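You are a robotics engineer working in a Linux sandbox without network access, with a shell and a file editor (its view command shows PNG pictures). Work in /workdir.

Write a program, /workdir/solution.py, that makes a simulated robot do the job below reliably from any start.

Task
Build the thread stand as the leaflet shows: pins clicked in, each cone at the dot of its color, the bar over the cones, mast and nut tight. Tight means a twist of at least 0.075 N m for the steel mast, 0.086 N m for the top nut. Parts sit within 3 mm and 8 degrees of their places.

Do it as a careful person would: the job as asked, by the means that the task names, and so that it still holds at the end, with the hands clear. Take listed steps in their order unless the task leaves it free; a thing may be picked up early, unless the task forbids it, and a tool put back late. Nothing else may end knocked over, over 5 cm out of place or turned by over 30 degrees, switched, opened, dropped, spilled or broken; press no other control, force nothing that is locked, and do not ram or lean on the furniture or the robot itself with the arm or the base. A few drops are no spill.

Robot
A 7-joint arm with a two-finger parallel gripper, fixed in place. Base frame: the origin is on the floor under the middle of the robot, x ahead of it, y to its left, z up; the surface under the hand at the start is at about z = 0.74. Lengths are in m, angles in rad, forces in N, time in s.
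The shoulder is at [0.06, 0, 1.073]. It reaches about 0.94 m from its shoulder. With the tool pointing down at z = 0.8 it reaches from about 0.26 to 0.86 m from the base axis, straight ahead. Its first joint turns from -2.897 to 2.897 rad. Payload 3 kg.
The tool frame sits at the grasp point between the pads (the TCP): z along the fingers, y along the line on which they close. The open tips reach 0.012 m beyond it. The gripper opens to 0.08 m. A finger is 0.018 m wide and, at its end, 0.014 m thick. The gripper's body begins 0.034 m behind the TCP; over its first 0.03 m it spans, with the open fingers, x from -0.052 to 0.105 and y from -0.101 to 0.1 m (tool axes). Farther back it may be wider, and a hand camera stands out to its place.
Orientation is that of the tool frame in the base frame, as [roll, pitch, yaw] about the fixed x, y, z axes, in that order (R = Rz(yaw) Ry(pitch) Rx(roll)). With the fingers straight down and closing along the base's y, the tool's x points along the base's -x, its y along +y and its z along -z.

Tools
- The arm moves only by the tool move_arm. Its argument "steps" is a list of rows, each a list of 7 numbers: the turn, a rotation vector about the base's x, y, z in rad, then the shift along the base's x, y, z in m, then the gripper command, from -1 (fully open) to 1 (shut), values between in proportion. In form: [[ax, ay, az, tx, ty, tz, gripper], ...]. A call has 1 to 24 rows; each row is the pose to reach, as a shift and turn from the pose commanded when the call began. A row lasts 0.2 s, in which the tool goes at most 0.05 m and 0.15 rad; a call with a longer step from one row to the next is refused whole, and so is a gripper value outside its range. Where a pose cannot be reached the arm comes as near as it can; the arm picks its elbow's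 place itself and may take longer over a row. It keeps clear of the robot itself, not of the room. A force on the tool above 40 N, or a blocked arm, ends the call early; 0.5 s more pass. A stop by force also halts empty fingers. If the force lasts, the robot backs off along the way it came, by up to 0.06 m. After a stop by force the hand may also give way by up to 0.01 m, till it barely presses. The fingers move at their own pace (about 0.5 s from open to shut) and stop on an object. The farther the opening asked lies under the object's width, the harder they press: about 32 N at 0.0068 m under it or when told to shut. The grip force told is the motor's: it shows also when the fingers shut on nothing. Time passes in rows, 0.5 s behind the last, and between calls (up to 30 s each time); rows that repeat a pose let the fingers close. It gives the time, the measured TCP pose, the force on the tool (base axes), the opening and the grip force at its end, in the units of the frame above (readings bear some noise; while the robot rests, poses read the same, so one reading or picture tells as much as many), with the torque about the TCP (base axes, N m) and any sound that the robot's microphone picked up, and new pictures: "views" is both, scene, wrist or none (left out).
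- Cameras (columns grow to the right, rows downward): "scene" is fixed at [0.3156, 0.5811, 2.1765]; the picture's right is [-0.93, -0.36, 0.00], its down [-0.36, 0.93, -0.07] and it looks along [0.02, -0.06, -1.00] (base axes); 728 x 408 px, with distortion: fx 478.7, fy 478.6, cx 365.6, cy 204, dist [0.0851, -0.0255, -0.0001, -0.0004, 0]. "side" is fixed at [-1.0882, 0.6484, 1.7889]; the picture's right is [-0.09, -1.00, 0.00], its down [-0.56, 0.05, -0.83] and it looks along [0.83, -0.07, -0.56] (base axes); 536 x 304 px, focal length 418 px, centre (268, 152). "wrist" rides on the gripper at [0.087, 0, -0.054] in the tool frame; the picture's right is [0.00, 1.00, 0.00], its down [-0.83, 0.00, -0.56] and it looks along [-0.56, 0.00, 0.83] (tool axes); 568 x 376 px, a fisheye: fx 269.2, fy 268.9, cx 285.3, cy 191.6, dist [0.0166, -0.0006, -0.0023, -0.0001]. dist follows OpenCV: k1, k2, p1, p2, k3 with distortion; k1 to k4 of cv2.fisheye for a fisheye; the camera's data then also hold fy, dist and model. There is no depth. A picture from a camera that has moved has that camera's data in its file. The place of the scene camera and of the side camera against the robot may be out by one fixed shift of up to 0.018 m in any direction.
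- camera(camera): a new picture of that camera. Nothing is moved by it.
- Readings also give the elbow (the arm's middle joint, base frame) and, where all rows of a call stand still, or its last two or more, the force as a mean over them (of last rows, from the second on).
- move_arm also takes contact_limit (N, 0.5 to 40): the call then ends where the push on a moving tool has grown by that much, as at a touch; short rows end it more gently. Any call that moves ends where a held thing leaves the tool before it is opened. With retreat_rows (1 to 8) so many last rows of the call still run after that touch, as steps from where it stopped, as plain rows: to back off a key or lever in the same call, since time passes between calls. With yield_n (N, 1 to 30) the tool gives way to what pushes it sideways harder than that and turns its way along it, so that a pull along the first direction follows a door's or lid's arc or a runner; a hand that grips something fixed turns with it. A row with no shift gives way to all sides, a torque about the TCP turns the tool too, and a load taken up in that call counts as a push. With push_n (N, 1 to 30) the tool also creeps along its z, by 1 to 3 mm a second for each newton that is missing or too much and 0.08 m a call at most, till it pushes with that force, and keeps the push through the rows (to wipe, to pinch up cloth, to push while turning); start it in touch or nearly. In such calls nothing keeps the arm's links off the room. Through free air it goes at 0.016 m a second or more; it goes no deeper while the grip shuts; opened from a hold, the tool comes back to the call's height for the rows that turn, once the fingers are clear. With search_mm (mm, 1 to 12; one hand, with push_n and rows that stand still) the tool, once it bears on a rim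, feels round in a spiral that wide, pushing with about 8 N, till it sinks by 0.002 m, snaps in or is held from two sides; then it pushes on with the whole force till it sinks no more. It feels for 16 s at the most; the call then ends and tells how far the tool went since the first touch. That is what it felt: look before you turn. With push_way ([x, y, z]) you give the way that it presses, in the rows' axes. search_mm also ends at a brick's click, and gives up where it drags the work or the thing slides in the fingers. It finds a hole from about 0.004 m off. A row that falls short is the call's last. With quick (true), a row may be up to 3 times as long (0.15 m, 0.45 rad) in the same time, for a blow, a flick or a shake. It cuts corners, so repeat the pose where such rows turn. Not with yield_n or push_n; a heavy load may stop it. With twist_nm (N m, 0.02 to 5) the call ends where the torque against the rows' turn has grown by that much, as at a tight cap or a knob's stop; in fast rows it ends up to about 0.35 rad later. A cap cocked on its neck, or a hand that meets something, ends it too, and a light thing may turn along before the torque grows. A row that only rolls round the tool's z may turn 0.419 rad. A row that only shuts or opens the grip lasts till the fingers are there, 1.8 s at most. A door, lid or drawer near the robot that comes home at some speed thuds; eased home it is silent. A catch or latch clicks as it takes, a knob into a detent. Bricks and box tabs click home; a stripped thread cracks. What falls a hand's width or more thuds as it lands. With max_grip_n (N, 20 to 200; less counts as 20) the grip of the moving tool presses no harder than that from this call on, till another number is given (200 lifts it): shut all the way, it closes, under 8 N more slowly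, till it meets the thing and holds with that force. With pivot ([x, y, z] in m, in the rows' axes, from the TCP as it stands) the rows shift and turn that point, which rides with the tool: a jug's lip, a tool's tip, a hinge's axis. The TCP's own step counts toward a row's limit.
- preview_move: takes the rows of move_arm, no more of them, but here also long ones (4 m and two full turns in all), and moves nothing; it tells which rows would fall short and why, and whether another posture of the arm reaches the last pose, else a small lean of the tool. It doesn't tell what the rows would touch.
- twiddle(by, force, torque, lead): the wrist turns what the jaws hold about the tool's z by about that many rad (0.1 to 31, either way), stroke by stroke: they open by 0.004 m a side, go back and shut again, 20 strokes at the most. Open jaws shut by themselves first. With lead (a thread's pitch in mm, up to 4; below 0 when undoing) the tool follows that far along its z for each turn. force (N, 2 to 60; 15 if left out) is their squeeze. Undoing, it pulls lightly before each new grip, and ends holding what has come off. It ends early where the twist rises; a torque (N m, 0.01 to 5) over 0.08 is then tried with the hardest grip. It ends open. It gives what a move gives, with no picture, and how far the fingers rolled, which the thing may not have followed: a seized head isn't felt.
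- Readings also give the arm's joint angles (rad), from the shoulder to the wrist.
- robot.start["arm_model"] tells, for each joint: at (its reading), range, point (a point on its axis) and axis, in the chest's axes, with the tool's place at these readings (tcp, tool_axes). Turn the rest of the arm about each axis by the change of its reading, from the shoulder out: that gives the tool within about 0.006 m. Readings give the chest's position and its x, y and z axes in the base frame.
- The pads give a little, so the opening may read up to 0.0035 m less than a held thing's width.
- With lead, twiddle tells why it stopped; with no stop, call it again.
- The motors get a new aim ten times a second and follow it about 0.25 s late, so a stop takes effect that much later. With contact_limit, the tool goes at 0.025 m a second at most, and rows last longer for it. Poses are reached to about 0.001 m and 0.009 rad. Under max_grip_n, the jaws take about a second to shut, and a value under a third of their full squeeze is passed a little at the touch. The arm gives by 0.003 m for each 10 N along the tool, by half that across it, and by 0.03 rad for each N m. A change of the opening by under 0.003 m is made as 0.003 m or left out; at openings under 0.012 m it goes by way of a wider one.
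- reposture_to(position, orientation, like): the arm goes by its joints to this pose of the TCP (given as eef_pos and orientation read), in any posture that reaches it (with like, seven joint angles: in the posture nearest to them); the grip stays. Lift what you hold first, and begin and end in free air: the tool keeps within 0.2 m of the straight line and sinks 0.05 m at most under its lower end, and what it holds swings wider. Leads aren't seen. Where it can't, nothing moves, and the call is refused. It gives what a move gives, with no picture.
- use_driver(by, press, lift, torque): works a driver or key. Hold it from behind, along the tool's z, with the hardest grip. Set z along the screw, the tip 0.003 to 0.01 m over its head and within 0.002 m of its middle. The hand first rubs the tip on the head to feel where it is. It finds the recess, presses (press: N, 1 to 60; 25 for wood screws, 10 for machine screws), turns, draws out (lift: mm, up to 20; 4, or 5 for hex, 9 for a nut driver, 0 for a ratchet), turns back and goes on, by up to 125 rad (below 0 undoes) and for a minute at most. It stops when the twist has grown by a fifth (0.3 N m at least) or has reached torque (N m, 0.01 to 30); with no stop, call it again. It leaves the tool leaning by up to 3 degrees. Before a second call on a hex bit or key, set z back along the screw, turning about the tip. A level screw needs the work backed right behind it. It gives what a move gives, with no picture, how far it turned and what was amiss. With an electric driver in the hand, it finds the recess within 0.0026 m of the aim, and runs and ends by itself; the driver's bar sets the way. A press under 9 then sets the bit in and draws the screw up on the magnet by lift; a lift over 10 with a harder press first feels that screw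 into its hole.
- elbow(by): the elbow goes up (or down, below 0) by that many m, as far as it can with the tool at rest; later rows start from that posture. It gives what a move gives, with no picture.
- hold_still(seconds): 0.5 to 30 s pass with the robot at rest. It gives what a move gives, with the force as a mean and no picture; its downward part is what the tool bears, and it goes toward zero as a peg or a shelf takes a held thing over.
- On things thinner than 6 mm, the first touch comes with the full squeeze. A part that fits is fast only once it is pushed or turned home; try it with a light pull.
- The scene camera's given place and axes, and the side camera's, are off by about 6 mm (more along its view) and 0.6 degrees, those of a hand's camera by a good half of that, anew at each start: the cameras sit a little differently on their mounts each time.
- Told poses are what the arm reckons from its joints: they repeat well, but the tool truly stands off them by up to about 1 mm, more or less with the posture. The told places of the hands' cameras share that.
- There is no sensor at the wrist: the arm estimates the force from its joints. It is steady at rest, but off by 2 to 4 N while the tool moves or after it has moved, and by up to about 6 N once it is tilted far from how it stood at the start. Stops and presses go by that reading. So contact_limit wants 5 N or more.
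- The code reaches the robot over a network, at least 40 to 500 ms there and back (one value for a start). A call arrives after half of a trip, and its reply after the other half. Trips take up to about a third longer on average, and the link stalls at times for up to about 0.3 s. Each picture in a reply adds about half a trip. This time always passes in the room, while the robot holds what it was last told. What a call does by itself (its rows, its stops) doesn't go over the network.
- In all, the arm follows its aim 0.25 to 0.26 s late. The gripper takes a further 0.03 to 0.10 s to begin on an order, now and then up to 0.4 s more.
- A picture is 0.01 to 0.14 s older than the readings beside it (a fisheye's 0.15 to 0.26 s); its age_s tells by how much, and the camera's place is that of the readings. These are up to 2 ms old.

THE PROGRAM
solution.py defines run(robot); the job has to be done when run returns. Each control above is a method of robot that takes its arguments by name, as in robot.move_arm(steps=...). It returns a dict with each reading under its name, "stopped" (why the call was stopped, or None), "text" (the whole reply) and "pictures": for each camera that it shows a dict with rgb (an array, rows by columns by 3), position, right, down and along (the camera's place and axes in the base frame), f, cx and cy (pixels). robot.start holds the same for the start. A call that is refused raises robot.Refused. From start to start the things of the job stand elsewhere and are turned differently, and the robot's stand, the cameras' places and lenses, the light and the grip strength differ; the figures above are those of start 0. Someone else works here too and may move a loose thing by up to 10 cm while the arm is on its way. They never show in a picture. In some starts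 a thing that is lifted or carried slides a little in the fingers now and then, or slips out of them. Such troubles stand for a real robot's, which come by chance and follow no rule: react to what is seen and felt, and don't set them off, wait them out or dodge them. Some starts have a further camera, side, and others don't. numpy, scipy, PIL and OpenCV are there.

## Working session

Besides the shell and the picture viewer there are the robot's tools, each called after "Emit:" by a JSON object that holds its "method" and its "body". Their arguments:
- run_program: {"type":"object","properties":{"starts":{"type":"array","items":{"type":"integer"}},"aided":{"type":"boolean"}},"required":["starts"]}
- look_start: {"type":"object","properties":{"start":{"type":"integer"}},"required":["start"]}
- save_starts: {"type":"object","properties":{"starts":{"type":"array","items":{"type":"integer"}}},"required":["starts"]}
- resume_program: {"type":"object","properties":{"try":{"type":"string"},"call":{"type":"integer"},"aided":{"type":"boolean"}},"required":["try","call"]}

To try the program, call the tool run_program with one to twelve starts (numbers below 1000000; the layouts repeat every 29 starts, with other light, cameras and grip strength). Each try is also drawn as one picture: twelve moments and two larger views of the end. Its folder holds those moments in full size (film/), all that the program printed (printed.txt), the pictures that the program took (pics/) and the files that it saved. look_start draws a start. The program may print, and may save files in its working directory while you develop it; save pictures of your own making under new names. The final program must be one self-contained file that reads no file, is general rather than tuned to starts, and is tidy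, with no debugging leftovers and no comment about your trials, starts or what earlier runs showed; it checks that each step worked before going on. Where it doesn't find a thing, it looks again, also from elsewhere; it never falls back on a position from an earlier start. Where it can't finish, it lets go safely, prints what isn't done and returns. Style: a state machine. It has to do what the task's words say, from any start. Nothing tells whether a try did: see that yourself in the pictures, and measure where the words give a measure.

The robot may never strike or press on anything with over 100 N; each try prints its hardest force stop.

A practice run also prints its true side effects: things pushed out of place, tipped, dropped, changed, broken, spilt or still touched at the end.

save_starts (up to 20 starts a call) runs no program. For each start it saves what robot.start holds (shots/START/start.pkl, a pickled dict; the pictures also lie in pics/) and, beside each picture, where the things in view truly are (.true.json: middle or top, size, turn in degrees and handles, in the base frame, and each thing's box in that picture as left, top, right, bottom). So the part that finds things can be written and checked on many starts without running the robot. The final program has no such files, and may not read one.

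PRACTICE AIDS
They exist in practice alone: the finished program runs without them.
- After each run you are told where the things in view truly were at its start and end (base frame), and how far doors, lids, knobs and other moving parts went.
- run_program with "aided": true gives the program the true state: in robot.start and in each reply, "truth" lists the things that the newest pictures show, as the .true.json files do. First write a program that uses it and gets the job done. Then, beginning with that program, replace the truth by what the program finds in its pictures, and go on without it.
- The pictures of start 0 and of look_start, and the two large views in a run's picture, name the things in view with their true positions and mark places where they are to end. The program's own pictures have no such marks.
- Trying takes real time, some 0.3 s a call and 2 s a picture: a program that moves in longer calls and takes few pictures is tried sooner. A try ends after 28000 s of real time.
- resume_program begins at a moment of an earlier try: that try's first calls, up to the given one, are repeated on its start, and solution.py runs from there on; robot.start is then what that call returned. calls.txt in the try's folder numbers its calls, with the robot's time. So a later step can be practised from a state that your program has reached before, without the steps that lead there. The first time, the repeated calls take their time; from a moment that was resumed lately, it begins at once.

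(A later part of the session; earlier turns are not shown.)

```bash
cd /workdir && wc -l src/*.py && cat src/a_head.py src/b_view.py src/c_find.py
```

```text
   113 src/a_head.py
    93 src/b_view.py
   150 src/c_find.py
   231 src/d_measure.py
   315 src/e_plan.py
   147 src/f_arm.py
   219 src/g_scene.py
   704 src/h_build.py
    82 src/z_debug.py
  2054 total
"""Builds the thread stand: mast, pins, felt pads, cone holders, cones, guide bar, top nut.

The hand camera maps the table and is calibrated on the holes and dots of the base plate. A state
machine then takes the parts one by one: it looks again, plans a grip that is free of collisions,
carries the part over, fits it by feel, and checks the result before it goes on.
"""
import copy
import itertools
from dataclasses import dataclass, replace
from enum import Enum, auto

import cv2
import numpy as np
from scipy.optimize import least_squares
from scipy.spatial.transform import Rotation

# ---------------------------------------------------------------- the kit (m)

TABLE = 0.740
PLATE = TABLE + 0.014                       # top of the base plate
RACK = TABLE + 0.034                        # top of the rack that holds the pins and the mast
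SIZE = {"base": (0.330, 0.104), "rack": (0.226, 0.056), "bar": (0.280, 0.018)}
STATIONS = (-0.125, -0.055, 0.055, 0.125)   # pin holes and bar eyelets, along the row
DOT_OFFSET = -0.040                         # the colour dots lie beside the holes
RACK_PINS = (-0.089, -0.047, -0.005, 0.037)
RACK_MAST = 0.089
LEAFLET_SIZE = (0.42, 0.30)
LEAFLET_LEAN = np.radians(30)

HEIGHT = {"pad": 0.008, "holder": 0.032, "cone": 0.113, "nut": 0.015, "bar": 0.010,
          "pin": 0.085, "mast": 0.225, "base": 0.014, "rack": 0.034}
RADIUS = {"pad": 0.027, "holder": 0.016, "cone": 0.0255, "nut": 0.0135,
          "pin": 0.0045, "mast": 0.006}


@dataclass(frozen=True)
class Handling:
    """How a kind of part is held and where it goes. Heights are those of its underside."""
    hold_at: float      # the grasp point, above the underside
    opening: float      # of the jaws, to pass round it
    width: float        # between the jaws when it is held
    squeeze: float      # the opening asked for, to hold it
    entry: float        # where it first meets its pin, hole or thread
    release: float      # where it is let go
    seat: float         # where it ends


HANDLING = {
    "mast": Handling(0.1955, 0.036, 0.012, 0.0, PLATE + 0.014, PLATE, PLATE),
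    "pin": Handling(0.0765, 0.026, 0.009, 0.0, PLATE, PLATE - 0.010, PLATE - 0.010),
    "pad": Handling(0.0135, 0.070, 0.048, 0.048, PLATE + 0.075, PLATE + 0.032, PLATE),
    "holder": Handling(0.024, 0.046, 0.027, 0.0, PLATE + 0.075, PLATE + 0.021, PLATE + 0.008),
    "cone": Handling(0.092, 0.056, 0.039, 0.0, PLATE + 0.075, PLATE + 0.008, PLATE + 0.008),
    "bar": Handling(0.0147, 0.036, 0.018, 0.0, PLATE + 0.225, PLATE + 0.205, PLATE + 0.205),
    "nut": Handling(0.017, 0.045, 0.027, 0.0, PLATE + 0.225, PLATE + 0.215, PLATE + 0.215),
}
ORDER = ("mast", "pin", "pad", "holder", "cone", "bar", "nut")      # the steps of the leaflet
PLACES = {kind: (0.0,) if kind in ("mast", "bar", "nut") else STATIONS for kind in ORDER}
THREAD_PITCH = {"mast": 1.25, "nut": 1.0}   # mm
THREAD_LENGTH = 0.005                       # from the first touch until it is tight
DRAG_OPENING = 0.012                        # of the jaws, when the fingertips slide a flat part along
TIGHT = 0.15                                # N m, well over what the task asks for

UP = np.array([0.0, 0.0, 1.0])
CAMERA_AT = np.array([0.087, 0.0, -0.054])  # the hand camera in the tool's frame, and its right, down, along
CAMERA_AXES = np.array([[0.0, 1.0, 0.0], [-0.83, 0.0, -0.56], [-0.56, 0.0, 0.83]])


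class Setback(Exception):
    """A step did not go as planned."""


def best_of(options):
    """Of some pairs (merit, choice), the one with the highest merit; (0, None) if there are none."""
    return max(options, key=lambda option: option[0], default=(0.0, None))


def ranked(options):
    """Of some pairs (merit, choice), the choices that have any merit, the best first."""
    return [choice for merit, choice in sorted(options, key=lambda option: -option[0]) if merit > 0]


def unit(vector):
    return vector / np.linalg.norm(vector)


def heading(angle):
    return np.array([np.cos(angle), np.sin(angle)])


def turn2(angle):
    return np.array([[np.cos(angle), -np.sin(angle)], [np.sin(angle), np.cos(angle)]])


def wrap(angle):
    return (angle + np.pi) % (2 * np.pi) - np.pi


def lift(xy, z):
    """Points of the plane, raised to the height z."""
    xy = np.asarray(xy, float)
    return np.concatenate([xy, np.broadcast_to(z, xy.shape[:-1])[..., None]], -1)


def circle(count):
    angles = np.arange(count) * 2 * np.pi / count
    return np.stack([np.cos(angles), np.sin(angles)], -1)


def pointing(yaw, tilt=0.0):
    """Tool axes: fingers down, the camera looking along yaw, the fingers leant that way by tilt."""
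    return Rotation.from_euler("ZY", [yaw, -tilt]).as_matrix() @ np.diag([-1.0, 1.0, -1.0])


# ---------------------------------------------------------------- pictures

def log_colours(picture):
    """Three logarithms for each pixel: brightness, red over blue (warmth), red over green (redness)."""
    red, green, blue = np.moveaxis(np.log(picture["rgb"].astype(np.float32) + 8), -1, 0)
    return np.dstack([(red + green + blue) / 3, red - blue, red - green])


def table_colour(picture, known=None):
    """The colour of the blue table top in this picture: the bluest large area, or the one nearest to known."""
    upper = slice(0, int(picture["cy"] + 0.25 * picture["f"]))
    peak = picture["rgb"][upper].max(-1)
    colours = log_colours(picture)[upper][(peak > 25) & (peak < 253)]
    if known is None:
        low, high = np.percentile(colours[:, 1], [5, 20])
        return np.median(colours[(colours[:, 1] >= low) & (colours[:, 1] <= high)], 0)
    alike = colours[np.abs(colours[:, 1:] - known[1:]).max(1) < 0.06]
    return np.median(alike, 0) if len(alike) > 2000 else known


class View:
    """A picture of the hand camera, its colours taken relative to the table top in the same picture."""

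    def __init__(self, picture, mount, table, gap=0.0):
        self.picture = picture
        self.gap = gap              # the free width between the fingers
        self.colours = log_colours(picture) - table_colour(picture, table)
        self.remount(mount)

    def remount(self, mount):
        """Applies the calibration: shift and turn in the camera's own axes."""
        p = self.picture
        told = np.array([p["right"], p["down"], p["along"]], float)
        self.position = np.asarray(p["position"], float) + mount[:3] @ told
        self.axes = Rotation.from_rotvec(mount[3:]).as_matrix() @ told

    def project(self, points):
        """Pixels of the points, and whether each shows clear of the fingers and the lens's rim."""
        p = self.picture
        x, y, z = np.moveaxis((points - self.position) @ self.axes.T, -1, 0)
        off_axis = np.maximum(np.hypot(x, y), 1e-9)
        angle = np.arctan2(off_axis, z)
        k, square = p["dist"], angle * angle
        scale = angle * (1 + square * (k[0] + square * (k[1] + square * (k[2] + square * k[3])))) / off_axis
        u, v = p["cx"] + p["f"] * x * scale, p["cy"] + p.get("fy", p["f"]) * y * scale
        rows, columns = self.colours.shape[:2]
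        clear = (y < 0.23 * z) | ((y < 0.5 * z) & (np.abs(x) < 4 * self.gap * z))
        shows = (angle < 1.0) & clear & (u > 1) & (u < columns - 2) & (v > 1) & (v < rows - 2)
        return np.stack([u, v], -1), shows

    def redness(self):
        return cv2.GaussianBlur(self.colours[..., 2], (0, 0), 1.0)

    def sample(self, points):
        """Colours at the points; NaN where they don't show."""
        pixels, shows = self.project(points)
        grid = pixels.reshape(-1, pixels.shape[-2], 2).astype(np.float32)
        colours = cv2.remap(self.colours, grid, None, cv2.INTER_LINEAR).reshape(*shows.shape, 3)
        colours[~shows] = np.nan
        return colours


def middle(stack):
    """Median over the first axis that skips NaN; NaN where there is nothing else."""
    ordered = np.sort(stack, 0)
    count = np.isfinite(stack).sum(0)[None]
    low = np.take_along_axis(ordered, np.maximum(count - 1, 0) // 2, 0)
    high = np.take_along_axis(ordered, np.minimum(count // 2, len(stack) - 1), 0)
    return (low[0] + high[0]) / 2


class Plan:
    """A level plane as the views show it together. What lies in the plane is sharp, the rest fades."""

    def __init__(self, views, z, cell=0.002):
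        cameras = np.array([view.position[:2] for view in views])
        self.corner, self.cell = cameras.min(0) - 0.35, cell
        columns, rows = (np.arange(0, side, cell) for side in np.ptp(cameras, axis=0) + 0.7)
        points = lift(np.dstack(np.meshgrid(columns, rows)) + self.corner, z)
        stack = []
        for view in views:
            colours = view.sample(points)
            steep = np.linalg.norm(points[..., :2] - view.position[:2], axis=-1) < 1.05 * (view.position[2] - z)
            colours[~steep] = np.nan
            stack.append(colours)
        colours = middle(np.array(stack))
        self.seen = np.isfinite(colours[..., 0])
        self.colours = np.nan_to_num(colours)

    def place(self, column, row):
        return self.corner + self.cell * np.array([column, row], float)


# ---------------------------------------------------------------- finding the parts

@dataclass(eq=False)
class Thing:
    kind: str
    xy: np.ndarray
    yaw: float = 0.0
    foot: float = TABLE                     # height of its underside
    colour: np.ndarray = None

    def at(self, along, across=0.0):
        """A point given in the thing's own axes."""
        return self.xy + np.stack(np.broadcast_arrays(along, across), -1) @ turn2(self.yaw).T

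    def own(self, xy):
        """A point of the table, in the thing's own axes."""
        return (xy - self.xy) @ turn2(self.yaw)

    def covers(self, xy, margin):
        """Whether the point lies on this base, rack, bar or leaflet, or within the margin round it."""
        along, across = self.own(xy)
        if self.kind == "leaflet":
            return abs(along) < LEAFLET_SIZE[0] / 2 + margin and -margin < across < 0.4
        return abs(along) < SIZE[self.kind][0] / 2 + margin and abs(across) < SIZE[self.kind][1] / 2 + margin

    @property
    def top(self):
        return self.foot + HEIGHT[self.kind]


SIGHT_HEIGHT = {"pad": 0.006, "holder": 0.032, "cone": 0.113, "nut": 0.009}


def likeness(kind, ring):
    """Above 0 where a round part of this kind shows. ring(r) gives the colours round each place."""
    centre = ring(0.0)[0]
    if kind == "cone":
        tube, yarn = ring(0.009)[..., 0], ring(0.015)[..., 0]
        dimmest = np.sort(tube, 0)[1]
        return np.minimum.reduce([dimmest - centre[..., 0] - 0.6, dimmest + 0.15,
                                  tube.mean(0) - yarn.mean(0) - 0.2])
    if kind == "holder":
        rim, around = ring(0.008), ring(0.034)
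        grey = rim.mean(0)
        table = np.sort(around[..., 1], 0)[2]
        return np.minimum.reduce([rim[..., 0].min(0) - centre[..., 0] - 0.4, grey[..., 0] + 0.9,
                                  10 * (grey[..., 1] - 0.06), 10 * (0.45 - grey[..., 1]),
                                  10 * (0.3 - np.abs(grey[..., 2])), 10 * (0.14 - table)])
    if kind == "pad":
        felt, around = ring(0.019), ring(0.036)[..., 2]
        return np.minimum(felt[..., 2].min(0) - np.maximum(np.sort(around, 0)[-2], 0.1) - 0.2,
                          felt[..., 0].mean(0) - centre[..., 0] - 0.1)
    cap, around = ring(0.007), ring(0.025)[..., 2]
    return np.minimum(cap[..., 2].min(0) - np.maximum(np.sort(around, 0)[-2], 0.1) - 0.15,
                      centre[..., 0] - cap[..., 0].mean(0) + 0.3)


def sightings(view, kind, near=None, reach=0.4, foot=TABLE):
    """Places where one view shows a round part of this kind, the likeliest first."""
    cell, z = 0.002, foot + SIGHT_HEIGHT[kind]
    near = view.position[:2] if near is None else near
    steps = np.arange(-reach - 0.04, reach + 0.04, cell)
    places = np.dstack(np.meshgrid(steps, steps)) + near
    colours = view.sample(lift(places, z))

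    def ring(radius):
        shifts = np.round(circle(8) * radius / cell).astype(int) if radius else [(0, 0)]
        return np.array([np.roll(colours, (-dy, -dx), (0, 1)) for dx, dy in shifts])

    score = np.nan_to_num(likeness(kind, ring), nan=-1.0)
    score[np.abs(places - near).max(-1) > reach] = -1.0
    count, labels = cv2.connectedComponents((score > 0).astype(np.uint8))
    found = []
    for label in range(1, count):
        weights = score[labels == label]
        found.append((weights.max(), weights @ places[labels == label] / weights.sum()))
    return [xy for _, xy in sorted(found, key=lambda item: -item[0])]


def faces(view, points):
    """Whether the view looks steeply enough at the points, and has them all in the picture."""
    offset = points - view.position
    steep = np.linalg.norm(offset[..., :2], axis=-1) < -1.1 * offset[..., 2]
    return bool(np.all(steep & view.project(points)[1]))


def ramp(values, low, high):
    return np.clip((values - low) / (high - low), 0.0, 1.0)


def material(kind, colours):
    """From 0 to 1: how much the colours are those of the plate, the leaflet, the rack or the bar."""
    light, warmth, redness = np.moveaxis(colours, -1, 0)
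    if kind == "rack":
        return (ramp(warmth, 0.4, 0.55) * ramp(warmth, 1.25, 1.1) * ramp(redness, 0.6, 0.5)
                * ramp(light, -0.8, -0.6))
    if kind == "bar":
        return ramp(light, -0.25, -0.6) * ramp(np.abs(redness), 0.45, 0.3) * ramp(warmth, -0.1, 0.05)
    return ramp(light, 0.0, 0.2) * ramp(warmth, 0.06, 0.16) * ramp(warmth, 0.7, 0.55)


def table_outline(plan):
    """The corners of as much of the table top as the plan shows."""
    bare = (plan.seen & (np.abs(plan.colours[..., 1:]).max(-1) < 0.1)).astype(np.uint8)
    _, labels, stats, _ = cv2.connectedComponentsWithStats(cv2.morphologyEx(bare, cv2.MORPH_OPEN, np.ones((7, 7))))
    cells = np.argwhere(labels == 1 + stats[1:, cv2.CC_STAT_AREA].argmax())[:, ::-1]
    return cv2.convexHull((plan.corner + plan.cell * cells).astype(np.float32))


def stencils(kind, along, across):
    """Two sets of weights over a thing's own plane: on it, and on the bare table round it."""
    if kind == "leaflet":
        half_length, half_width = LEAFLET_SIZE[0] / 2, 0.012
        across = across - half_width
    else:
        half_length, half_width = np.array(SIZE[kind]) / 2
    past_end, past_side = np.abs(along) - half_length, np.abs(across) - half_width
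    gap = 0.010 if kind == "rack" else 0.002
    inside = (past_end < 0) & (past_side < 0)
    ends = (past_end > gap) & (past_end < gap + 0.014) & (past_side < 0)
    sides = (past_side > gap) & (past_side < gap + 0.014) & (past_end < 0)
    if kind == "leaflet":
        sides &= across < 0
    return inside / inside.sum(), 0.35 * ends / ends.sum() + 0.65 * sides / sides.sum()


def find_long(plan, kind, avoid=(), least=0.25):
    """The best fit of a thing's outline in a plan, or None."""
    shrink = 2
    cell = plan.cell * shrink
    stuff = material(kind, plan.colours)
    bare = ramp(np.abs(plan.colours[..., 1]), 0.25, 0.1) * (1 - stuff) * plan.seen
    for thing in avoid:
        length, width = np.array(SIZE[thing.kind]) / 2 + 0.012
        corners = thing.at(length * np.array([1, 1, -1, -1]), width * np.array([1, -1, -1, 1]))
        cv2.fillConvexPoly(stuff, np.round((corners - plan.corner) / plan.cell).astype(np.int32), 0.0)
    maps = [cv2.blur(image.astype(np.float32), (3, 3))[::shrink, ::shrink] for image in (stuff, bare)]
    half = int((0.24 if kind == "leaflet" else SIZE[kind][0] / 2 + 0.04) / cell)
    grid = np.dstack(np.meshgrid(*[np.arange(-half, half + 1) * cell] * 2))
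    best, found = least, None
    for yaw in np.radians(np.arange(0, 360 if kind == "leaflet" else 180, 2)):
        weights = stencils(kind, *np.moveaxis(grid @ turn2(yaw), -1, 0))
        on, off = (cv2.filter2D(image, -1, kernel.astype(np.float32), borderType=cv2.BORDER_CONSTANT)
                   for image, kernel in zip(maps, weights))
        _, score, _, (column, row) = cv2.minMaxLoc(on * on * off)
        if score > best:
            best, found = score, Thing(kind, plan.place(column * shrink, row * shrink), yaw)
    return found
```

```bash
cd /workdir && cat src/h_build.py
```

```text
# ---------------------------------------------------------------- the job

class State(Enum):
    EXPLORE = auto()
    SURVEY = auto()
    CHOOSE = auto()
    DRAG = auto()
    INSPECT = auto()
    PICK = auto()
    CARRY = auto()
    FIT = auto()
    TIGHTEN = auto()
    VERIFY = auto()
    ALIGN = auto()
    SET_DOWN = auto()
    RECOVER = auto()
    FINISH = auto()
    END = auto()


@dataclass
class Job:
    """One part on its way: to a station on the base, or (station None) to a handier spot on the table."""
    thing: Thing
    station: float
    pick: Pose
    place: Pose


class Builder:
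    SURVEY_HEIGHT, LOOK_HEIGHT = 1.12, 1.05
    WIDEST_AZIMUTH = 2.05
    FAIR = 0.25                 # the merit of a job that needs no preparing
    MOST_SETBACKS = 8           # in a row, with no part fitted in between

    def __init__(self, robot):
        self.arm = Arm(robot)
        self.planner = Planner(robot.start)
        self.scene = Scene()
        self.scene.table = table_colour(robot.start["pictures"]["wrist"])
        self.span = None            # the azimuths between which the table lies
        self.job = self.load = None
        self.felt = None            # the pixels that a pad filled when it was taken
        self.foreseen = []          # parts for which it is settled whether they can wait where they are
        self.spares_shifted = []    # where spare cones were put that stood in the way
        self.bar_skew = self.bar_aim = 0.0
        self.setbacks = 0

    def run(self, state=State.EXPLORE):
        while state is not State.END:
            CHECKPOINT(self, state)
            try:
                state = getattr(self, state.name.lower())()
            except (Setback, self.arm.robot.Refused) as setback:
                print(f"{state.name.lower()}: {setback}")
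                self.setbacks += 1
                state = State.END if state is State.FINISH else State.RECOVER
        left = [f"{len(self.scene.open_places(kind))} x {kind}" for kind in ORDER if self.scene.open_places(kind)]
        print("Not done: " + ", ".join(left) if left else "The stand is built.")

    # ---- going

    def holding(self):
        if self.load.kind == "pad":
            return self.arm.reply["grasp_force"] > 0.8
        return self.arm.width > HANDLING[self.load.kind].width - 0.005

    def check_hold(self):
        if self.load and not self.holding():
            self.arm.line(rest=4)
            if not self.holding():
                kind, self.load = self.load.kind, None
                raise Setback(f"the {kind} slipped out of the fingers")

    def travel(self, goal, **options):
        stopped = None
        for _ in range(3):
            if stopped == Arm.FELL_SHORT or self.arm.twisted():
                self.unwind()
            legs = self.planner.route(self.arm.pose, goal, self.scene.obstacles(), self.arm.opening, self.load)
            stopped = self.arm.follow(legs, **options)
            self.check_hold()
            if not stopped:
                return
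            if stopped != Arm.FELL_SHORT and "left the tool" not in stopped:
                break
        raise Setback(f"stopped on the way ({stopped})")

    def rise(self):
        """Goes straight up as far as the arm reaches, then to where it is above everything."""
        pose = self.arm.pose
        z = max(pose.position[2], self.SURVEY_HEIGHT + (HANDLING[self.load.kind].hold_at if self.load else 0.0))
        self.arm.line(self.planner.ceiling(pose, z).position, step=0.02, contact_limit=30)
        high = self.planner.within_reach(pose.at_height(z))
        if high:
            self.arm.line(high.position, step=0.02)
        return self.arm.position[2] > z - 0.03

    def unwind(self):
        """Gives the joints room again."""
        DBG('   ** unwind', self.arm.joints)
        if self.rise():
            azimuth = np.clip(self.planner.polar(self.arm.position)[1], -self.WIDEST_AZIMUTH, self.WIDEST_AZIMUTH)
            position = self.planner.cartesian(0.6, azimuth, self.arm.position[2] + 0.03)
            plain = self.upright(azimuth, position) if self.load else Pose(position, azimuth)
            self.arm.straighten(self.planner.within_reach(plain))
        DBG('   ** unwound', self.arm.joints)

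    # ---- looking

    def view(self):
        return View(self.arm.reply["pictures"]["wrist"], self.scene.mount, self.scene.table,
                    0.0 if self.load else self.arm.width)

    def look_from(self, pose):
        if pose is None:
            raise Setback("no free place to look from")
        self.travel(pose, views="wrist")
        return self.view()

    def viewpoint(self, point, grip, z, slant, aside=0.0):
        return self.planner.viewpoint(point, grip, z, slant, aside, self.scene.obstacles(), self.arm.opening, self.load)

    def viewpoints(self, centre, points, grip, z, obstacles):
        """Poses near the grip that look at the centre, those first that have the most of the points in view."""
        options = []
        for turn, slant, aside in itertools.product((0, 0.7, -0.7, 1.5, -1.5), (0.3, 0.55), (0, 0.07, -0.07)):
            pose = self.viewpoint(centre, replace(grip, yaw=grip.yaw + turn), z, slant, aside)
            if pose and self.planner.suits(pose):
                seen = sum(would_see(pose, point, obstacles, self.load) for point in points)
                options.append((seen + 3 - 0.8 * abs(turn) - 3 * abs(aside) - slant, pose))
        return ranked(options)

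    def lookout(self, azimuth, outer=False):
        azimuth = np.clip(azimuth, -self.WIDEST_AZIMUTH, self.WIDEST_AZIMUTH)
        return Pose(self.planner.cartesian(0.73 if outer else 0.46, azimuth, self.SURVEY_HEIGHT),
                    azimuth, 0.0 if outer else -0.15)

    def pan(self, start, end, step, outer):
        """Views from an arc of lookouts, which are other ones after each setback."""
        count = int(abs(end - start) / step) + 2 + self.setbacks % 3
        return [self.look_from(self.lookout(azimuth, outer)) for azimuth in np.linspace(start, end, count)]

    # ---- states: getting to know the table

    def explore(self):
        """Follows the table to both its ends, finds the base and calibrates the camera on it."""
        def has_table(view, azimuth):
            line = np.array([self.planner.cartesian(radius, azimuth, TABLE) for radius in np.arange(0.4, 0.85, 0.01)])
            return (np.abs(view.sample(line)[:, 1:]).max(1) < 0.12).sum() >= 8

        scene, step = self.scene, 0.33 - 0.04 * (self.setbacks % 3)
        self.arm.line(lift(self.arm.position[:2], self.SURVEY_HEIGHT))
        first = self.planner.polar(self.arm.position)[1]
        inner = {first: self.look_from(self.lookout(first))}
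        for way in (step, -step):
            azimuth = first
            while azimuth * np.sign(way) < self.WIDEST_AZIMUTH - 0.15 and has_table(inner[azimuth], azimuth + way):
                azimuth += way
                inner[azimuth] = self.look_from(self.lookout(azimuth))
        scene.table = np.median([table_colour(view.picture) for view in inner.values()], 0)
        self.span = min(inner), max(inner)
        views = [View(view.picture, scene.mount, scene.table) for view in inner.values()]
        views += self.pan(*self.span, 0.25, outer=True)

        base = scene.find_base(views)
        if not base:
            raise Setback("the base is not to be seen")
        centre, azimuth = lift(base.xy, PLATE), self.planner.polar(base.xy)[1]
        for turn, tilt, slant in ((-1.4, 0, 0.3), (0, 0, 0.3), (1.5, 0, 0.3), (1.5, -0.35, 0.6), (3.0, 0, 0.3)):
            views.append(self.look_from(self.viewpoint(centre, Pose(centre, azimuth + turn, tilt), 1.04, slant)))
        scene.calibrate(views, base)
        DBG('mount', scene.mount[:3] * 1e3, np.degrees(scene.mount[3:]), 'views', len(views), 'az', np.degrees(self.span))
        scene.map(views)
        SURVEYED(self)
        return State.CHOOSE

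    def survey(self):
        """Looks over the whole table again."""
        self.arm.opening = 0.08
        low, high = self.span
        self.scene.map(self.pan(high, low, 0.33, outer=False) + self.pan(low, high, 0.25, outer=True))
        SURVEYED(self)
        return State.CHOOSE

    # ---- states: deciding

    def pick_grips(self, thing, obstacles, thorough=False):
        """The ways to hold the thing where it stands. A thorough search also takes a pad short of its middle."""
        handling = HANDLING[thing.kind]
        yaws = np.r_[Planner.YAWS, Planner.YAWS + np.radians(5)] if thorough else Planner.YAWS
        return self.planner.grips(lift(thing.xy, thing.foot + handling.hold_at),
                                  thing.yaw + np.array([0, np.pi]) if thing.kind == "bar" else yaws,
                                  obstacles, handling.opening, 0.04,
                                  insets=(0.0, 0.003, 0.006) if thorough and thing.kind == "pad" else (0.0,))

    def place_grips(self, kind, station, scene):
        handling, base = HANDLING[kind], scene.base
        yaws = base.yaw + (np.array([0, np.pi]) if kind == "bar" else Planner.YAWS)
        return self.planner.grips(lift(base.at(station), handling.release + handling.hold_at), yaws,
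                                  scene.obstacles(but_station=station), handling.opening,
                                  handling.entry - handling.release + 0.022, 1.5 if kind in THREAD_PITCH else 0.0)

    @staticmethod
    def match(thing, station, picks, places):
        """The best job that takes the thing and leaves it with the hand at one and the same tilt."""
        lean_cost = 2.0 if thing.kind in THREAD_PITCH else 0.3
        return best_of((a * b / (1 + lean_cost * abs(pick.tilt)), Job(thing, station, pick, place))
                       for (a, pick), (b, place) in zip(picks, places))

    def choose(self):
        """Settles which part goes where next, and how the hand stands at both ends."""
        scene, kind = self.scene, self.scene.step
        if kind is None:
            return State.FINISH
        self.planner.daring = 0.001 * np.clip(self.setbacks - 1, 0, 5)
        if self.plan_ahead():
            return State.INSPECT
        stations = scene.open_places(kind)
        things = list(dict.fromkeys(thing for x in stations for thing in scene.candidates(kind, x)))
        if not things:
            raise Setback(f"no {kind} is to be seen")
        picks = {thing: self.pick_grips(thing, scene.obstacles(but=thing)) for thing in things}
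        places = {x: self.place_grips(kind, x, scene) for x in stations}
        for thing in things:
            if kind == "pad" and thing.foot > TABLE:
                picks[thing] = []
                if self.plan_drag(thing, 0.0):
                    return State.DRAG
        jobs = {(thing, x): self.match(thing, x, picks[thing], places[x])
                for x in stations for thing in scene.candidates(kind, x)}
        pairings = itertools.permutations(things + [None] * (len(stations) - len(things)), len(stations))
        chosen = max(([jobs[pair] for pair in zip(pairing, stations) if pair in jobs] for pairing in pairings),
                     key=lambda chosen: sum(np.log(1 + 1000 * merit) for merit, _ in chosen))
        merit, self.job = next((option for option in chosen if option[0] > self.FAIR), best_of(chosen))
        if merit <= self.FAIR and kind not in ROD_IN_RACK:
            for thing in things:
                ease = best_of(picks[thing])[0]
                if picks[thing] and self.plan_relay(thing, scene, merit):
                    return State.INSPECT
                if ease < 0.5 and self.plan_drag(thing, ease):
                    return State.DRAG
                if ease < 0.5 and self.plan_clearing(thing, ease):
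                    return State.INSPECT
        if merit == 0:
            raise Setback(f"the hand has no room to take a {kind} to its place")
        CHOSEN(self, merit)
        return State.INSPECT

    def plan_ahead(self):
        """Plans to move a part while that is still easy, if the growing stand would bar the way to it."""
        for thing in self.scene.loose:
            if thing.kind in SIGHT_HEIGHT and thing not in self.foreseen and self.scene.wanted(thing):
                self.foreseen.append(thing)
                if thing.kind != self.scene.step:
                    then = self.scene.ahead(thing.kind)
                    ease = best_of(self.pick_grips(thing, then.obstacles(but=thing)))[0]
                    DBG('  ahead', thing.kind, thing.xy, ease) if ease < 0.5 else None
                    if ease < 0.3 and self.plan_relay(thing, then, ease + 0.1):
                        return True
        return False

    def plan_relay(self, thing, then, to_beat):
        """Plans to set the thing down at a spot where it is easier to take in the scene as it is then."""
        kind, others, later = thing.kind, self.scene.obstacles(but=thing), then.obstacles(but=thing)
        picks = self.pick_grips(thing, others, thorough=True)
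        ease = best_of(picks)[0]
        if kind == "bar" or ease < to_beat + 0.1:
            return False
        ends = [self.place_grips(kind, x, then) for x in then.open_places(kind) if thing in then.candidates(kind, x)]
        if max(best_of(places)[0] for places in ends) < to_beat + 0.2:
            return False
        spots = [spot for spot in self.scene.free_spots(thing) if 0.52 < self.planner.polar(spot.xy)[0] < 0.76]
        for spot in spots[:120:3]:
            merit, job = self.match(thing, None, picks, self.pick_grips(spot, others))
            if merit > 0.5 * ease:
                grips = self.pick_grips(spot, later)
                onward = max(self.match(thing, None, grips, places)[0] for places in ends)
                if onward > max(to_beat + 0.1, self.FAIR) and best_of(grips)[0] > 0.6:
                    self.job = job
                    CHOSEN(self, merit)
                    return True
        return False

    def plan_slide(self, moved, starts, opening, longest, outcome, least):
        """Plans the straight move of a thing, by one of the poses, whose outcome is best and over least."""
        others, best = self.scene.obstacles(but=moved), (least, None)
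        for spot in self.scene.slides(moved, longest):
            stroke = self.planner.stroke(starts, spot.xy - moved.xy, others, opening)
            if stroke:
                best = best_of([best, (outcome(spot), stroke)])
            if best[0] > 0.75:
                break
        if best[1]:
            self.job = Job(moved, None, *best[1])
            CHOSEN(self, -best[0])
        return bool(best[1])

    def plan_clearing(self, thing, ease):
        """Plans to set a neighbour aside if that makes room for the hand; a spare cone by a little, and once."""
        scene = self.scene
        for other in scene.loose:
            shifted = any(np.linalg.norm(other.xy - xy) < 0.015 for xy in self.spares_shifted)
            if other is thing or other.kind not in SIGHT_HEIGHT or shifted or np.linalg.norm(other.xy - thing.xy) > 0.25:
< truncated lines 306-399 >
...   rim = lift(thing.xy + 0.014 * circle(8), thing.top)
        return not view.project(rim)[1].all() or measure_round(view, thing, 0.004) is not None

    def pick(self):
        """Comes down round the part, shuts the jaws on it and lifts it clear."""
        arm, thing, grip = self.arm, self.job.thing, self.job.pick
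        handling, depth = HANDLING[thing.kind], grip.position[2]
        above = max(thing.top + 0.024, depth + 0.02)
        self.scene.loose.remove(thing)
        there = self.still_there(self.look_from(self.planner.within_reach(grip.at_height(above))), thing)
        DBG('  there', there, PIC())
        if not there and self.setbacks < 2:
            raise Setback(f"the {thing.kind} is no longer where it was")
        heights = [above - 0.007, (above + depth) / 2 - 0.003, depth + 0.003, depth]
        arm.steer(np.zeros(3), grip.position[:2], grip.axes, heights, contact_limit=7)
        DBG('  at', (arm.position - grip.position) * 1e3, SWIVEL(self))
        if np.linalg.norm(arm.position - grip.position) > 0.0025:
            raise Setback(f"the fingers did not get round the {thing.kind}")
        arm.set_jaws(handling.squeeze)
        arm.set_jaws(handling.squeeze, rest=14 if thing.kind == "pad" else 0, views="wrist")
        DBG('  grip', arm.width, arm.reply['grasp_force'], PIC())
        if abs(arm.width - handling.width) > 0.004 or arm.reply["grasp_force"] < 0.8:
            raise Setback(f"the jaws did not get hold of the {thing.kind}")
        up = unit(arm.axes[2] * [1, 0, 1])
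        level = arm.axes.T @ lift(thing.xy - arm.position[:2], 0.0) * [1, 0, 1]
        self.load = Load(thing.kind, level - up * (arm.position[2] - thing.foot),
                         np.column_stack([np.cross([0, 1, 0], up), [0, 1, 0], up]))
        self.felt = felt_pixels(self.view(), thing) if thing.kind == "pad" else None
        for _ in range(2):
            stopped = arm.shift(depth + 0.036 - arm.position[2], step=0.006, contact_limit=20)
            self.check_hold()
            if not stopped:
                return State.SET_DOWN if self.job.station is None else State.CARRY
        raise Setback(f"the {thing.kind} did not come up")

    def upright(self, yaw, position):
        """The pose at which the load hangs upright."""
        up = self.load.axes[:, 2]
        return Pose(position, yaw, np.arctan2(-up[0], -up[2]))

    def carry(self):
        """Takes the part over its place, looks where the base is now and how the part sits in the hand."""
        scene, job, handling = self.scene, self.job, HANDLING[self.load.kind]
        grip = self.upright(job.place.yaw, job.place.position)
        low = handling.entry + handling.hold_at + 0.03
        centre = lift(scene.base.at(job.station), PLATE)
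        for pose in self.viewpoints(centre, scene.landmarks(), grip, max(low, 1.02), scene.obstacles())[:7:3]:
            if scene.track_base(self.look_from(pose)):
                break
        else:
            raise Setback("the base is no longer where it was")
        DBG('  arrive', PIC(), self.arm.width)
        self.arm.raise_elbow()
        view = self.look_from(self.planner.within_reach(replace(grip, position=lift(scene.base.at(job.station), low))))
        scene.track_base(view)
        if self.load.kind == "pad": DBG('  felt', self.felt.sum(), (view.redness()[self.felt] < 0.25).sum())
        if self.load.kind == "pad" and (view.redness()[self.felt] < 0.25).sum() > 50 and self.setbacks < 3:
            raise Setback("the pad has slid in the fingers")
        return State.FIT

    # ---- states: fitting it

    @property
    def foot(self):
        """Where the underside of the load is."""
        return self.arm.position + self.arm.axes @ self.load.foot

    def lower(self, z):
        """Lowers the load's underside to z, or till it bears on something; mere rubbing does not stop it."""
        for _ in range(5):
            before = self.foot[2]
            stopped = self.arm.shift(z - before, step=0.003, rest=1, contact_limit=6)
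            self.check_hold()
            if not stopped or before - self.foot[2] < 0.0015 or self.foot[2] < z + 0.002:
                break

    def press(self, force, rows, **options):
        self.arm.line(rest=rows, push_n=force, push_way=[0, 0, -1], **options)
        self.check_hold()

    def approach(self, xy, axes, entry, goal):
        """Lowers the load at xy, well aimed by the time it gets to the entry, on to the goal or till it bears."""
        heights = entry + np.array([0.020, 0.013, 0.008, 0.005, 0.0025])
        self.arm.sounds = ""
        self.arm.steer(self.load.foot, xy, axes, heights, contact_limit=7)
        self.check_hold()
        DBG('  over', (self.foot - lift(xy, entry)) * 1e3, SWIVEL(self))
        self.lower(goal)
        DBG('  lowered', (self.foot - lift(xy, entry)) * 1e3, self.arm.sounds)

    def tap_round(self, xy):
        """Taps the load down at places round xy till it sinks. A pin with play would follow a rubbing search."""
        landed = self.foot[2]
        for offset in np.r_[0.002 * circle(6), 0.004 * circle(12)]:
            self.arm.shift(landed + 0.006 - self.foot[2], step=0.005)
            self.arm.steer(self.load.foot, xy + offset, self.arm.axes, [landed + 0.003], contact_limit=7)
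            self.lower(landed - 0.007)
            DBG('  search tap', offset * 1e3, (self.foot - lift(xy, landed)) * 1e3)
            if self.foot[2] < landed - 0.004:
                return True
        return False

    def put_on(self, xy, axes, entry, goal):
        """Lowers the load onto the pin or into the hole at xy, and feels for it if need be. Did it go in?

        A part that has slid down in the fingers bears too early, so the height alone doesn't tell.
        """
        self.approach(xy, axes, entry, goal)
        found = self.foot[2] < entry - 0.0025 or self.arm.clicked()
        if not found and self.load.kind != "pad":
            if self.load.kind in ("holder", "cone"):
                found = self.tap_round(xy)
            else:
                self.press(8, 3, search_mm=6 if self.load.retries else 4)
                found = "sank" in (self.arm.reply["stopped"] or "") or self.arm.clicked()
                DBG('  search', (self.foot - lift(xy, entry)) * 1e3, self.arm.sounds, (self.arm.reply['stopped'] or '')[17:50])
            self.lower(goal)
        return found or self.foot[2] < entry - 0.0025

    def let_go(self):
        opening, self.load = HANDLING[self.load.kind].opening, None
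        self.arm.set_jaws(opening)
        self.arm.aim_at_reading()

    def fit(self):
        """Brings the part down to its seat or onto its thread."""
        kind, place = self.load.kind, self.job.place
        handling = HANDLING[kind]
        yaw = place.yaw
        if kind == "bar":
            yaw += wrap(2 * (self.scene.base.yaw - yaw)) / 2
        goal = handling.release - (0.003 if handling.release == handling.seat else 0.0)
        if not self.put_on(self.scene.base.at(self.job.station), self.upright(yaw, place.position).axes, handling.entry, goal):
            raise Setback(f"the {kind} did not find its place")
        if kind in THREAD_PITCH:
            return State.TIGHTEN
        if kind == "pin":
            self.click_in()
        elif kind != "pad" and self.foot[2] > (handling.entry + handling.release) / 2:
            raise Setback(f"the {kind} got stuck on its way down")
        self.let_go()
        self.arm.withdraw()
        return State.VERIFY

    def click_in(self):
        for force in (25, 30, 30):
            self.press(force, 7)
            DBG('  press', force, self.arm.sounds, (self.foot[2] - HANDLING['pin'].seat) * 1e3)
            if self.arm.clicked():
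                return
        raise Setback("the pin did not click in")

    def screw_down(self, kind):
        """Turns the part in the jaws until it is tight. Returns how far its thread went in."""
        turned = 0.0
        for _ in range(5):
            rolled, tight = self.arm.twiddle(20, THREAD_PITCH[kind])
            DBG('  twiddle', self.arm.position[2], rolled, self.arm.reply.get('heard'), self.arm.reply['stopped'])
            turned += rolled
            if tight:
                break
        self.draw_off(kind)
        if not tight:
            raise Setback(f"the {kind} did not come tight")
        return turned / (2 * np.pi) * THREAD_PITCH[kind] / 1000

    def draw_off(self, kind):
        """Takes the open hand up from a screwed part and turns the wrist back to the middle of its range."""
        self.arm.set_jaws(HANDLING[kind].opening)
        self.arm.line(self.planner.ceiling(self.arm.pose, self.scene.seated(kind, 0.0).top + 0.035).position, step=0.015)
        self.arm.turn_about(self.arm.aim[:2], self.arm.joints[6] + 0.4)

    def tighten(self):
        """Starts the thread with a quarter turn, then screws the part down until it is tight."""
        arm, kind = self.arm, self.load.kind
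        arm.turn_about(self.foot[:2], -np.pi / 2, push_n=5, push_way=[0, 0, -1])
        self.check_hold()
        DBG('  quarter', (self.foot[2] - HANDLING[kind].seat) * 1e3, arm.reply['stopped'])
        self.let_go()
        z = HANDLING[kind].seat + THREAD_LENGTH + HANDLING[kind].hold_at
        arm.steer(np.zeros(3), self.scene.base.xy, pointing(arm.pose.yaw), [z] * 3)
        self.scene.fitted.append((kind, 0.0))
        try:
            travel = self.screw_down(kind)
        finally:
            self.scene.fitted.pop()
        if travel < THREAD_LENGTH / 2:
            raise Setback(f"the {kind} jammed before it was down")
        return State.VERIFY

    def verify(self):
        """Looks whether the part sits where it should, if need be from several sides."""
        scene, kind, station = self.scene, self.job.thing.kind, self.job.station
        scene.fitted.append((kind, station))
        part, grip = scene.seated(kind, station), Pose(self.arm.position, self.arm.pose.yaw)
        if kind in ("bar", "nut"):
            centre, z = lift(part.xy, 0.90), 1.12
            points = [lift(part.at(x), part.top) for x in STATIONS]
        else:
            centre, z = lift(part.xy, PLATE), self.LOOK_HEIGHT
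            points = list(lift(part.xy + 1.3 * RADIUS[kind] * circle(6), part.top if kind != "mast" else 0.85))
        poses = self.viewpoints(centre, 2 * points + scene.landmarks(), grip, z, scene.obstacles(but_station=station))
        for pose in poses[:7:3]:
            view = self.look_from(pose)
            scene.track_base(view)
            skew = scene.bar_skew(view) if kind in ("bar", "nut") else 0.0
            if scene.sits(view, kind, station) and skew is not None:
                break
        else:
            scene.fitted.pop()
            raise Setback(f"the {kind} does not show in its place")
        DBG('  done', PIC(), self.arm.reply['time_s'], 'skew %.1f' % np.degrees(skew) if skew else '')
        self.bar_skew = skew
        if abs(skew) > np.radians(3 if kind == "bar" else 6):
            scene.fitted.pop()
            return State.ALIGN
        self.setbacks = 0
        scene.check(view)
        return State.CHOOSE

    def reach_round(self, thing, xy, yaw):
        """Brings the open hand down round a part that is on the mast."""
        handling = HANDLING[thing.kind]
        z = thing.foot + handling.hold_at
        self.arm.opening = handling.opening
        self.travel(Pose(lift(xy, z + 0.04), yaw))
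        if self.arm.steer(np.zeros(3), xy, pointing(yaw), [z + 0.02, z + 0.008, z], contact_limit=7):
            raise Setback(f"the fingers did not get round the {thing.kind}")

    def align(self):
        """Turns the bar over the cones. A nut that is on is eased for that, and tightened again."""
        arm, scene, kind = self.arm, self.scene, self.job.thing.kind
        self.setbacks += 1
        if self.setbacks > 3:
            print("The bar does not stay over the cones.")
            return State.FINISH
        nut, bar = scene.seated("nut", 0.0), scene.seated("bar", 0.0)
        azimuth = self.planner.polar(nut.xy)[1]
        if kind == "nut":
            self.bar_aim -= self.bar_skew / 2
            self.reach_round(nut, nut.xy, azimuth)
            arm.set_jaws(0.0)
            arm.turn_about(nut.xy, 1.5)
            self.draw_off("nut")
        bar.yaw += self.bar_skew
        yaw = azimuth + 1.0 + wrap(2 * (bar.yaw - azimuth - 1.0)) / 2
        self.reach_round(bar, bar.xy - 0.032 * heading(yaw), yaw)
        arm.set_jaws(0.0, max_grip_n=20)
        arm.turn_about(bar.xy, self.bar_aim - self.bar_skew)
        arm.line(rest=2)
        arm.set_jaws(HANDLING["bar"].opening, max_grip_n=200)
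        if kind == "nut":
            self.reach_round(nut, nut.xy, azimuth)
            self.screw_down("nut")
        return State.VERIFY

    # ---- states: when something has gone wrong

    def set_down(self):
        """Stands the load on its new spot, or back where it came from."""
        job, thing = self.job, self.job.thing
        rest, xy = (job.place, job.place.position[:2]) if job.station is None else (job.pick, thing.xy)
        rest = self.upright(rest.yaw, rest.position)
        entry = RACK if thing.kind in ROD_IN_RACK else TABLE
        self.travel(self.planner.within_reach(rest.at_height(entry + HANDLING[thing.kind].hold_at + 0.03)))
        if thing.kind in ROD_IN_RACK:
            stands = self.put_on(xy, rest.axes, entry, thing.foot - 0.0005) and self.foot[2] < entry - 0.005
        else:
            self.approach(xy, rest.axes, entry, TABLE - 0.0005)
            stands = self.foot[2] < TABLE + 0.02
        if not stands:
            raise Setback(f"the {thing.kind} could not be set down")
        thing.xy = self.foot[:2]
        self.let_go()
        self.arm.withdraw()
        self.scene.loose.append(thing)
        return State.RECOVER if self.setbacks else State.CHOOSE

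    def recover(self):
        """Frees the hand and goes back to looking."""
        if self.load and not self.holding():
            self.load = None
        if self.setbacks > self.MOST_SETBACKS + bool(self.load):
            return State.FINISH
        if self.load:
            self.rise()
            self.load.retries += 1
            return State.CARRY if self.job.station is not None and self.load.retries % 2 else State.SET_DOWN
        if self.job and self.arm.opening < HANDLING[self.job.thing.kind].opening:
            self.arm.set_jaws(HANDLING[self.job.thing.kind].opening)
        self.unwind()
        return State.SURVEY if self.scene.dots else State.EXPLORE

    def finish(self):
        """Lets go of whatever is still held, where it bears on something, and takes the hand clear."""
        if self.load:
            self.lower(TABLE)
            self.let_go()
        self.rise()
        self.arm.opening = 0.08
        self.travel(self.lookout(self.planner.polar(self.arm.position)[1]))
        return State.END


def run(robot):
    Builder(robot).run()
```

```bash
cd /workdir && sed -n 300,402p src/h_build.py
```

```text
    def plan_clearing(self, thing, ease):
        """Plans to set a neighbour aside if that makes room for the hand; a spare cone by a little, and once."""
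        scene = self.scene
        for other in scene.loose:
            shifted = any(np.linalg.norm(other.xy - xy) < 0.015 for xy in self.spares_shifted)
            if other is thing or other.kind not in SIGHT_HEIGHT or shifted or np.linalg.norm(other.xy - thing.xy) > 0.25:
                continue
            rest = [standing for standing in scene.things(but=thing) if standing is not other]

            def outcome(*spot):
                return best_of(self.pick_grips(thing, cloud([*rest, *spot])))[0]

            starts = ranked(self.pick_grips(other, scene.obstacles(but=other)))
            if outcome() > ease + 0.2 and self.plan_slide(other, starts, HANDLING[other.kind].opening,
                                                          0.12 if scene.wanted(other) else 0.03, outcome, ease + 0.15):
                if not scene.wanted(other):
                    self.spares_shifted.append(self.job.place.position[:2])
                return True
        return False

    def plan_drag(self, thing, ease):
        """Plans to slide a flat part with the fingertips to where the hand has more room for it."""
        if thing.kind not in ("pad", "bar", "nut"):
            return False
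        others = self.scene.obstacles(but=thing)
        for reach in (0.008, 0.016) if thing.kind == "pad" else (0.0,):
            starts = self.planner.touches(lift(thing.xy + reach * circle(8 if reach else 1), thing.top), others)
            if self.plan_slide(thing, starts, DRAG_OPENING, 0.12,
                               lambda spot: best_of(self.pick_grips(spot, others))[0], ease + 0.2):
                return True
        return False

    # ---- states: fetching a part

    def drag(self):
        """Puts the fingertips on a flat part and slides it along."""
        arm, thing, start, end = self.arm, self.job.thing, self.job.pick, self.job.place
        arm.opening = DRAG_OPENING
        view = self.look_from(self.viewpoint(lift(thing.xy, thing.top), start, self.LOOK_HEIGHT, 0.3))
        self.scene.check(view)
        arm.raise_elbow()
        self.scene.loose.remove(thing)
        view = self.look_from(self.planner.within_reach(start.at_height(start.position[2] + 0.028)))
        if not self.still_there(view, thing):
            raise Setback(f"the {thing.kind} is no longer where it was")
        arm.steer(np.zeros(3), start.position[:2], start.axes, start.position[2] + np.array([0.018, 0.01]), contact_limit=7)
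        for _ in range(3):
            arm.shift(start.position[2] - 0.012 - arm.position[2], step=0.002, contact_limit=5)
            DBG('  touch', (arm.position - start.position) * 1e3, arm.reply['ft_force'], arm.reply['stopped'])
            if arm.position[2] < start.position[2] + 0.003:
                break
        arm.shift(-0.002, rest=1)
        DBG('  press', (arm.position - start.position) * 1e3, arm.reply['ft_force'])
        arm.line(arm.aim + end.position - start.position, step=0.005, contact_limit=20, views="wrist")
        DBG('  dragged', (arm.position - end.position) * 1e3, arm.reply['stopped'], arm.reply['ft_force'], PIC())
        arm.shift(0.03, step=0.01)
        self.setbacks += 1
        return State.RECOVER

    def inspect(self):
        """Looks whether the part and what stands round it are still there, and measures its place."""
        thing, grip = self.job.thing, self.job.pick
        self.arm.opening = HANDLING[thing.kind].opening
        is_rod = thing.kind in ROD_IN_RACK
        point = lift(thing.xy, np.mean(ROD_IN_RACK[thing.kind][1:]) if is_rod else thing.top)
        views = [self.look_from(self.viewpoint(point, grip, self.LOOK_HEIGHT, 0.35 if is_rod else 0.3, aside))
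                 for aside in ((0.09, -0.09) if is_rod else (0.0,))]
        self.scene.check(views[-1])
        self.arm.raise_elbow()
        if is_rod:
            xy, evidence = find_rod(views, thing.xy, *ROD_IN_RACK[thing.kind])
            DBG('  rod', round(evidence, 2))
            xy = xy if evidence > 0.35 else None
        elif thing.kind == "bar":
            bar = fit_rigid(thing, bar_marks(views[0], thing, 0.008))
            xy = bar and bar.xy
            if bar:
                self.job.pick = replace(grip, yaw=grip.yaw + wrap(bar.yaw - thing.yaw))
                thing.yaw = bar.yaw
        else:
            slant = 0.55 - 0.12 * (self.setbacks % 3)
            xy = measure_round(self.look_from(self.viewpoint(point, grip, thing.top + 0.06, slant)), thing)
        if xy is None:
            raise Setback(f"the {thing.kind} is no longer where it was")
        DBG('  seen', (xy - thing.xy) * 1e3)
        self.job.pick = replace(self.job.pick, position=grip.position + lift(xy - thing.xy, 0.0))
        thing.xy = xy
        return State.PICK

    def still_there(self, view, thing):
        """A last glance from just above the part."""
        if thing.kind == "bar":
            return bool(bar_marks(view, thing, 0.003))
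        if thing.kind in ROD_IN_RACK:
            return True
        if thing.kind in ("nut", "pad"):
            redness = view.sample(lift(thing.xy + (RADIUS[thing.kind] - 0.006) * circle(12), thing.top))[:, 2]
            DBG('  redness', np.nanmin(redness), np.isfinite(redness).sum())
            return (redness < 0.3).sum() <= 1
        rim = lift(thing.xy + 0.014 * circle(8), thing.top)
        return not view.project(rim)[1].all() or measure_round(view, thing, 0.004) is not None

    def pick(self):
```

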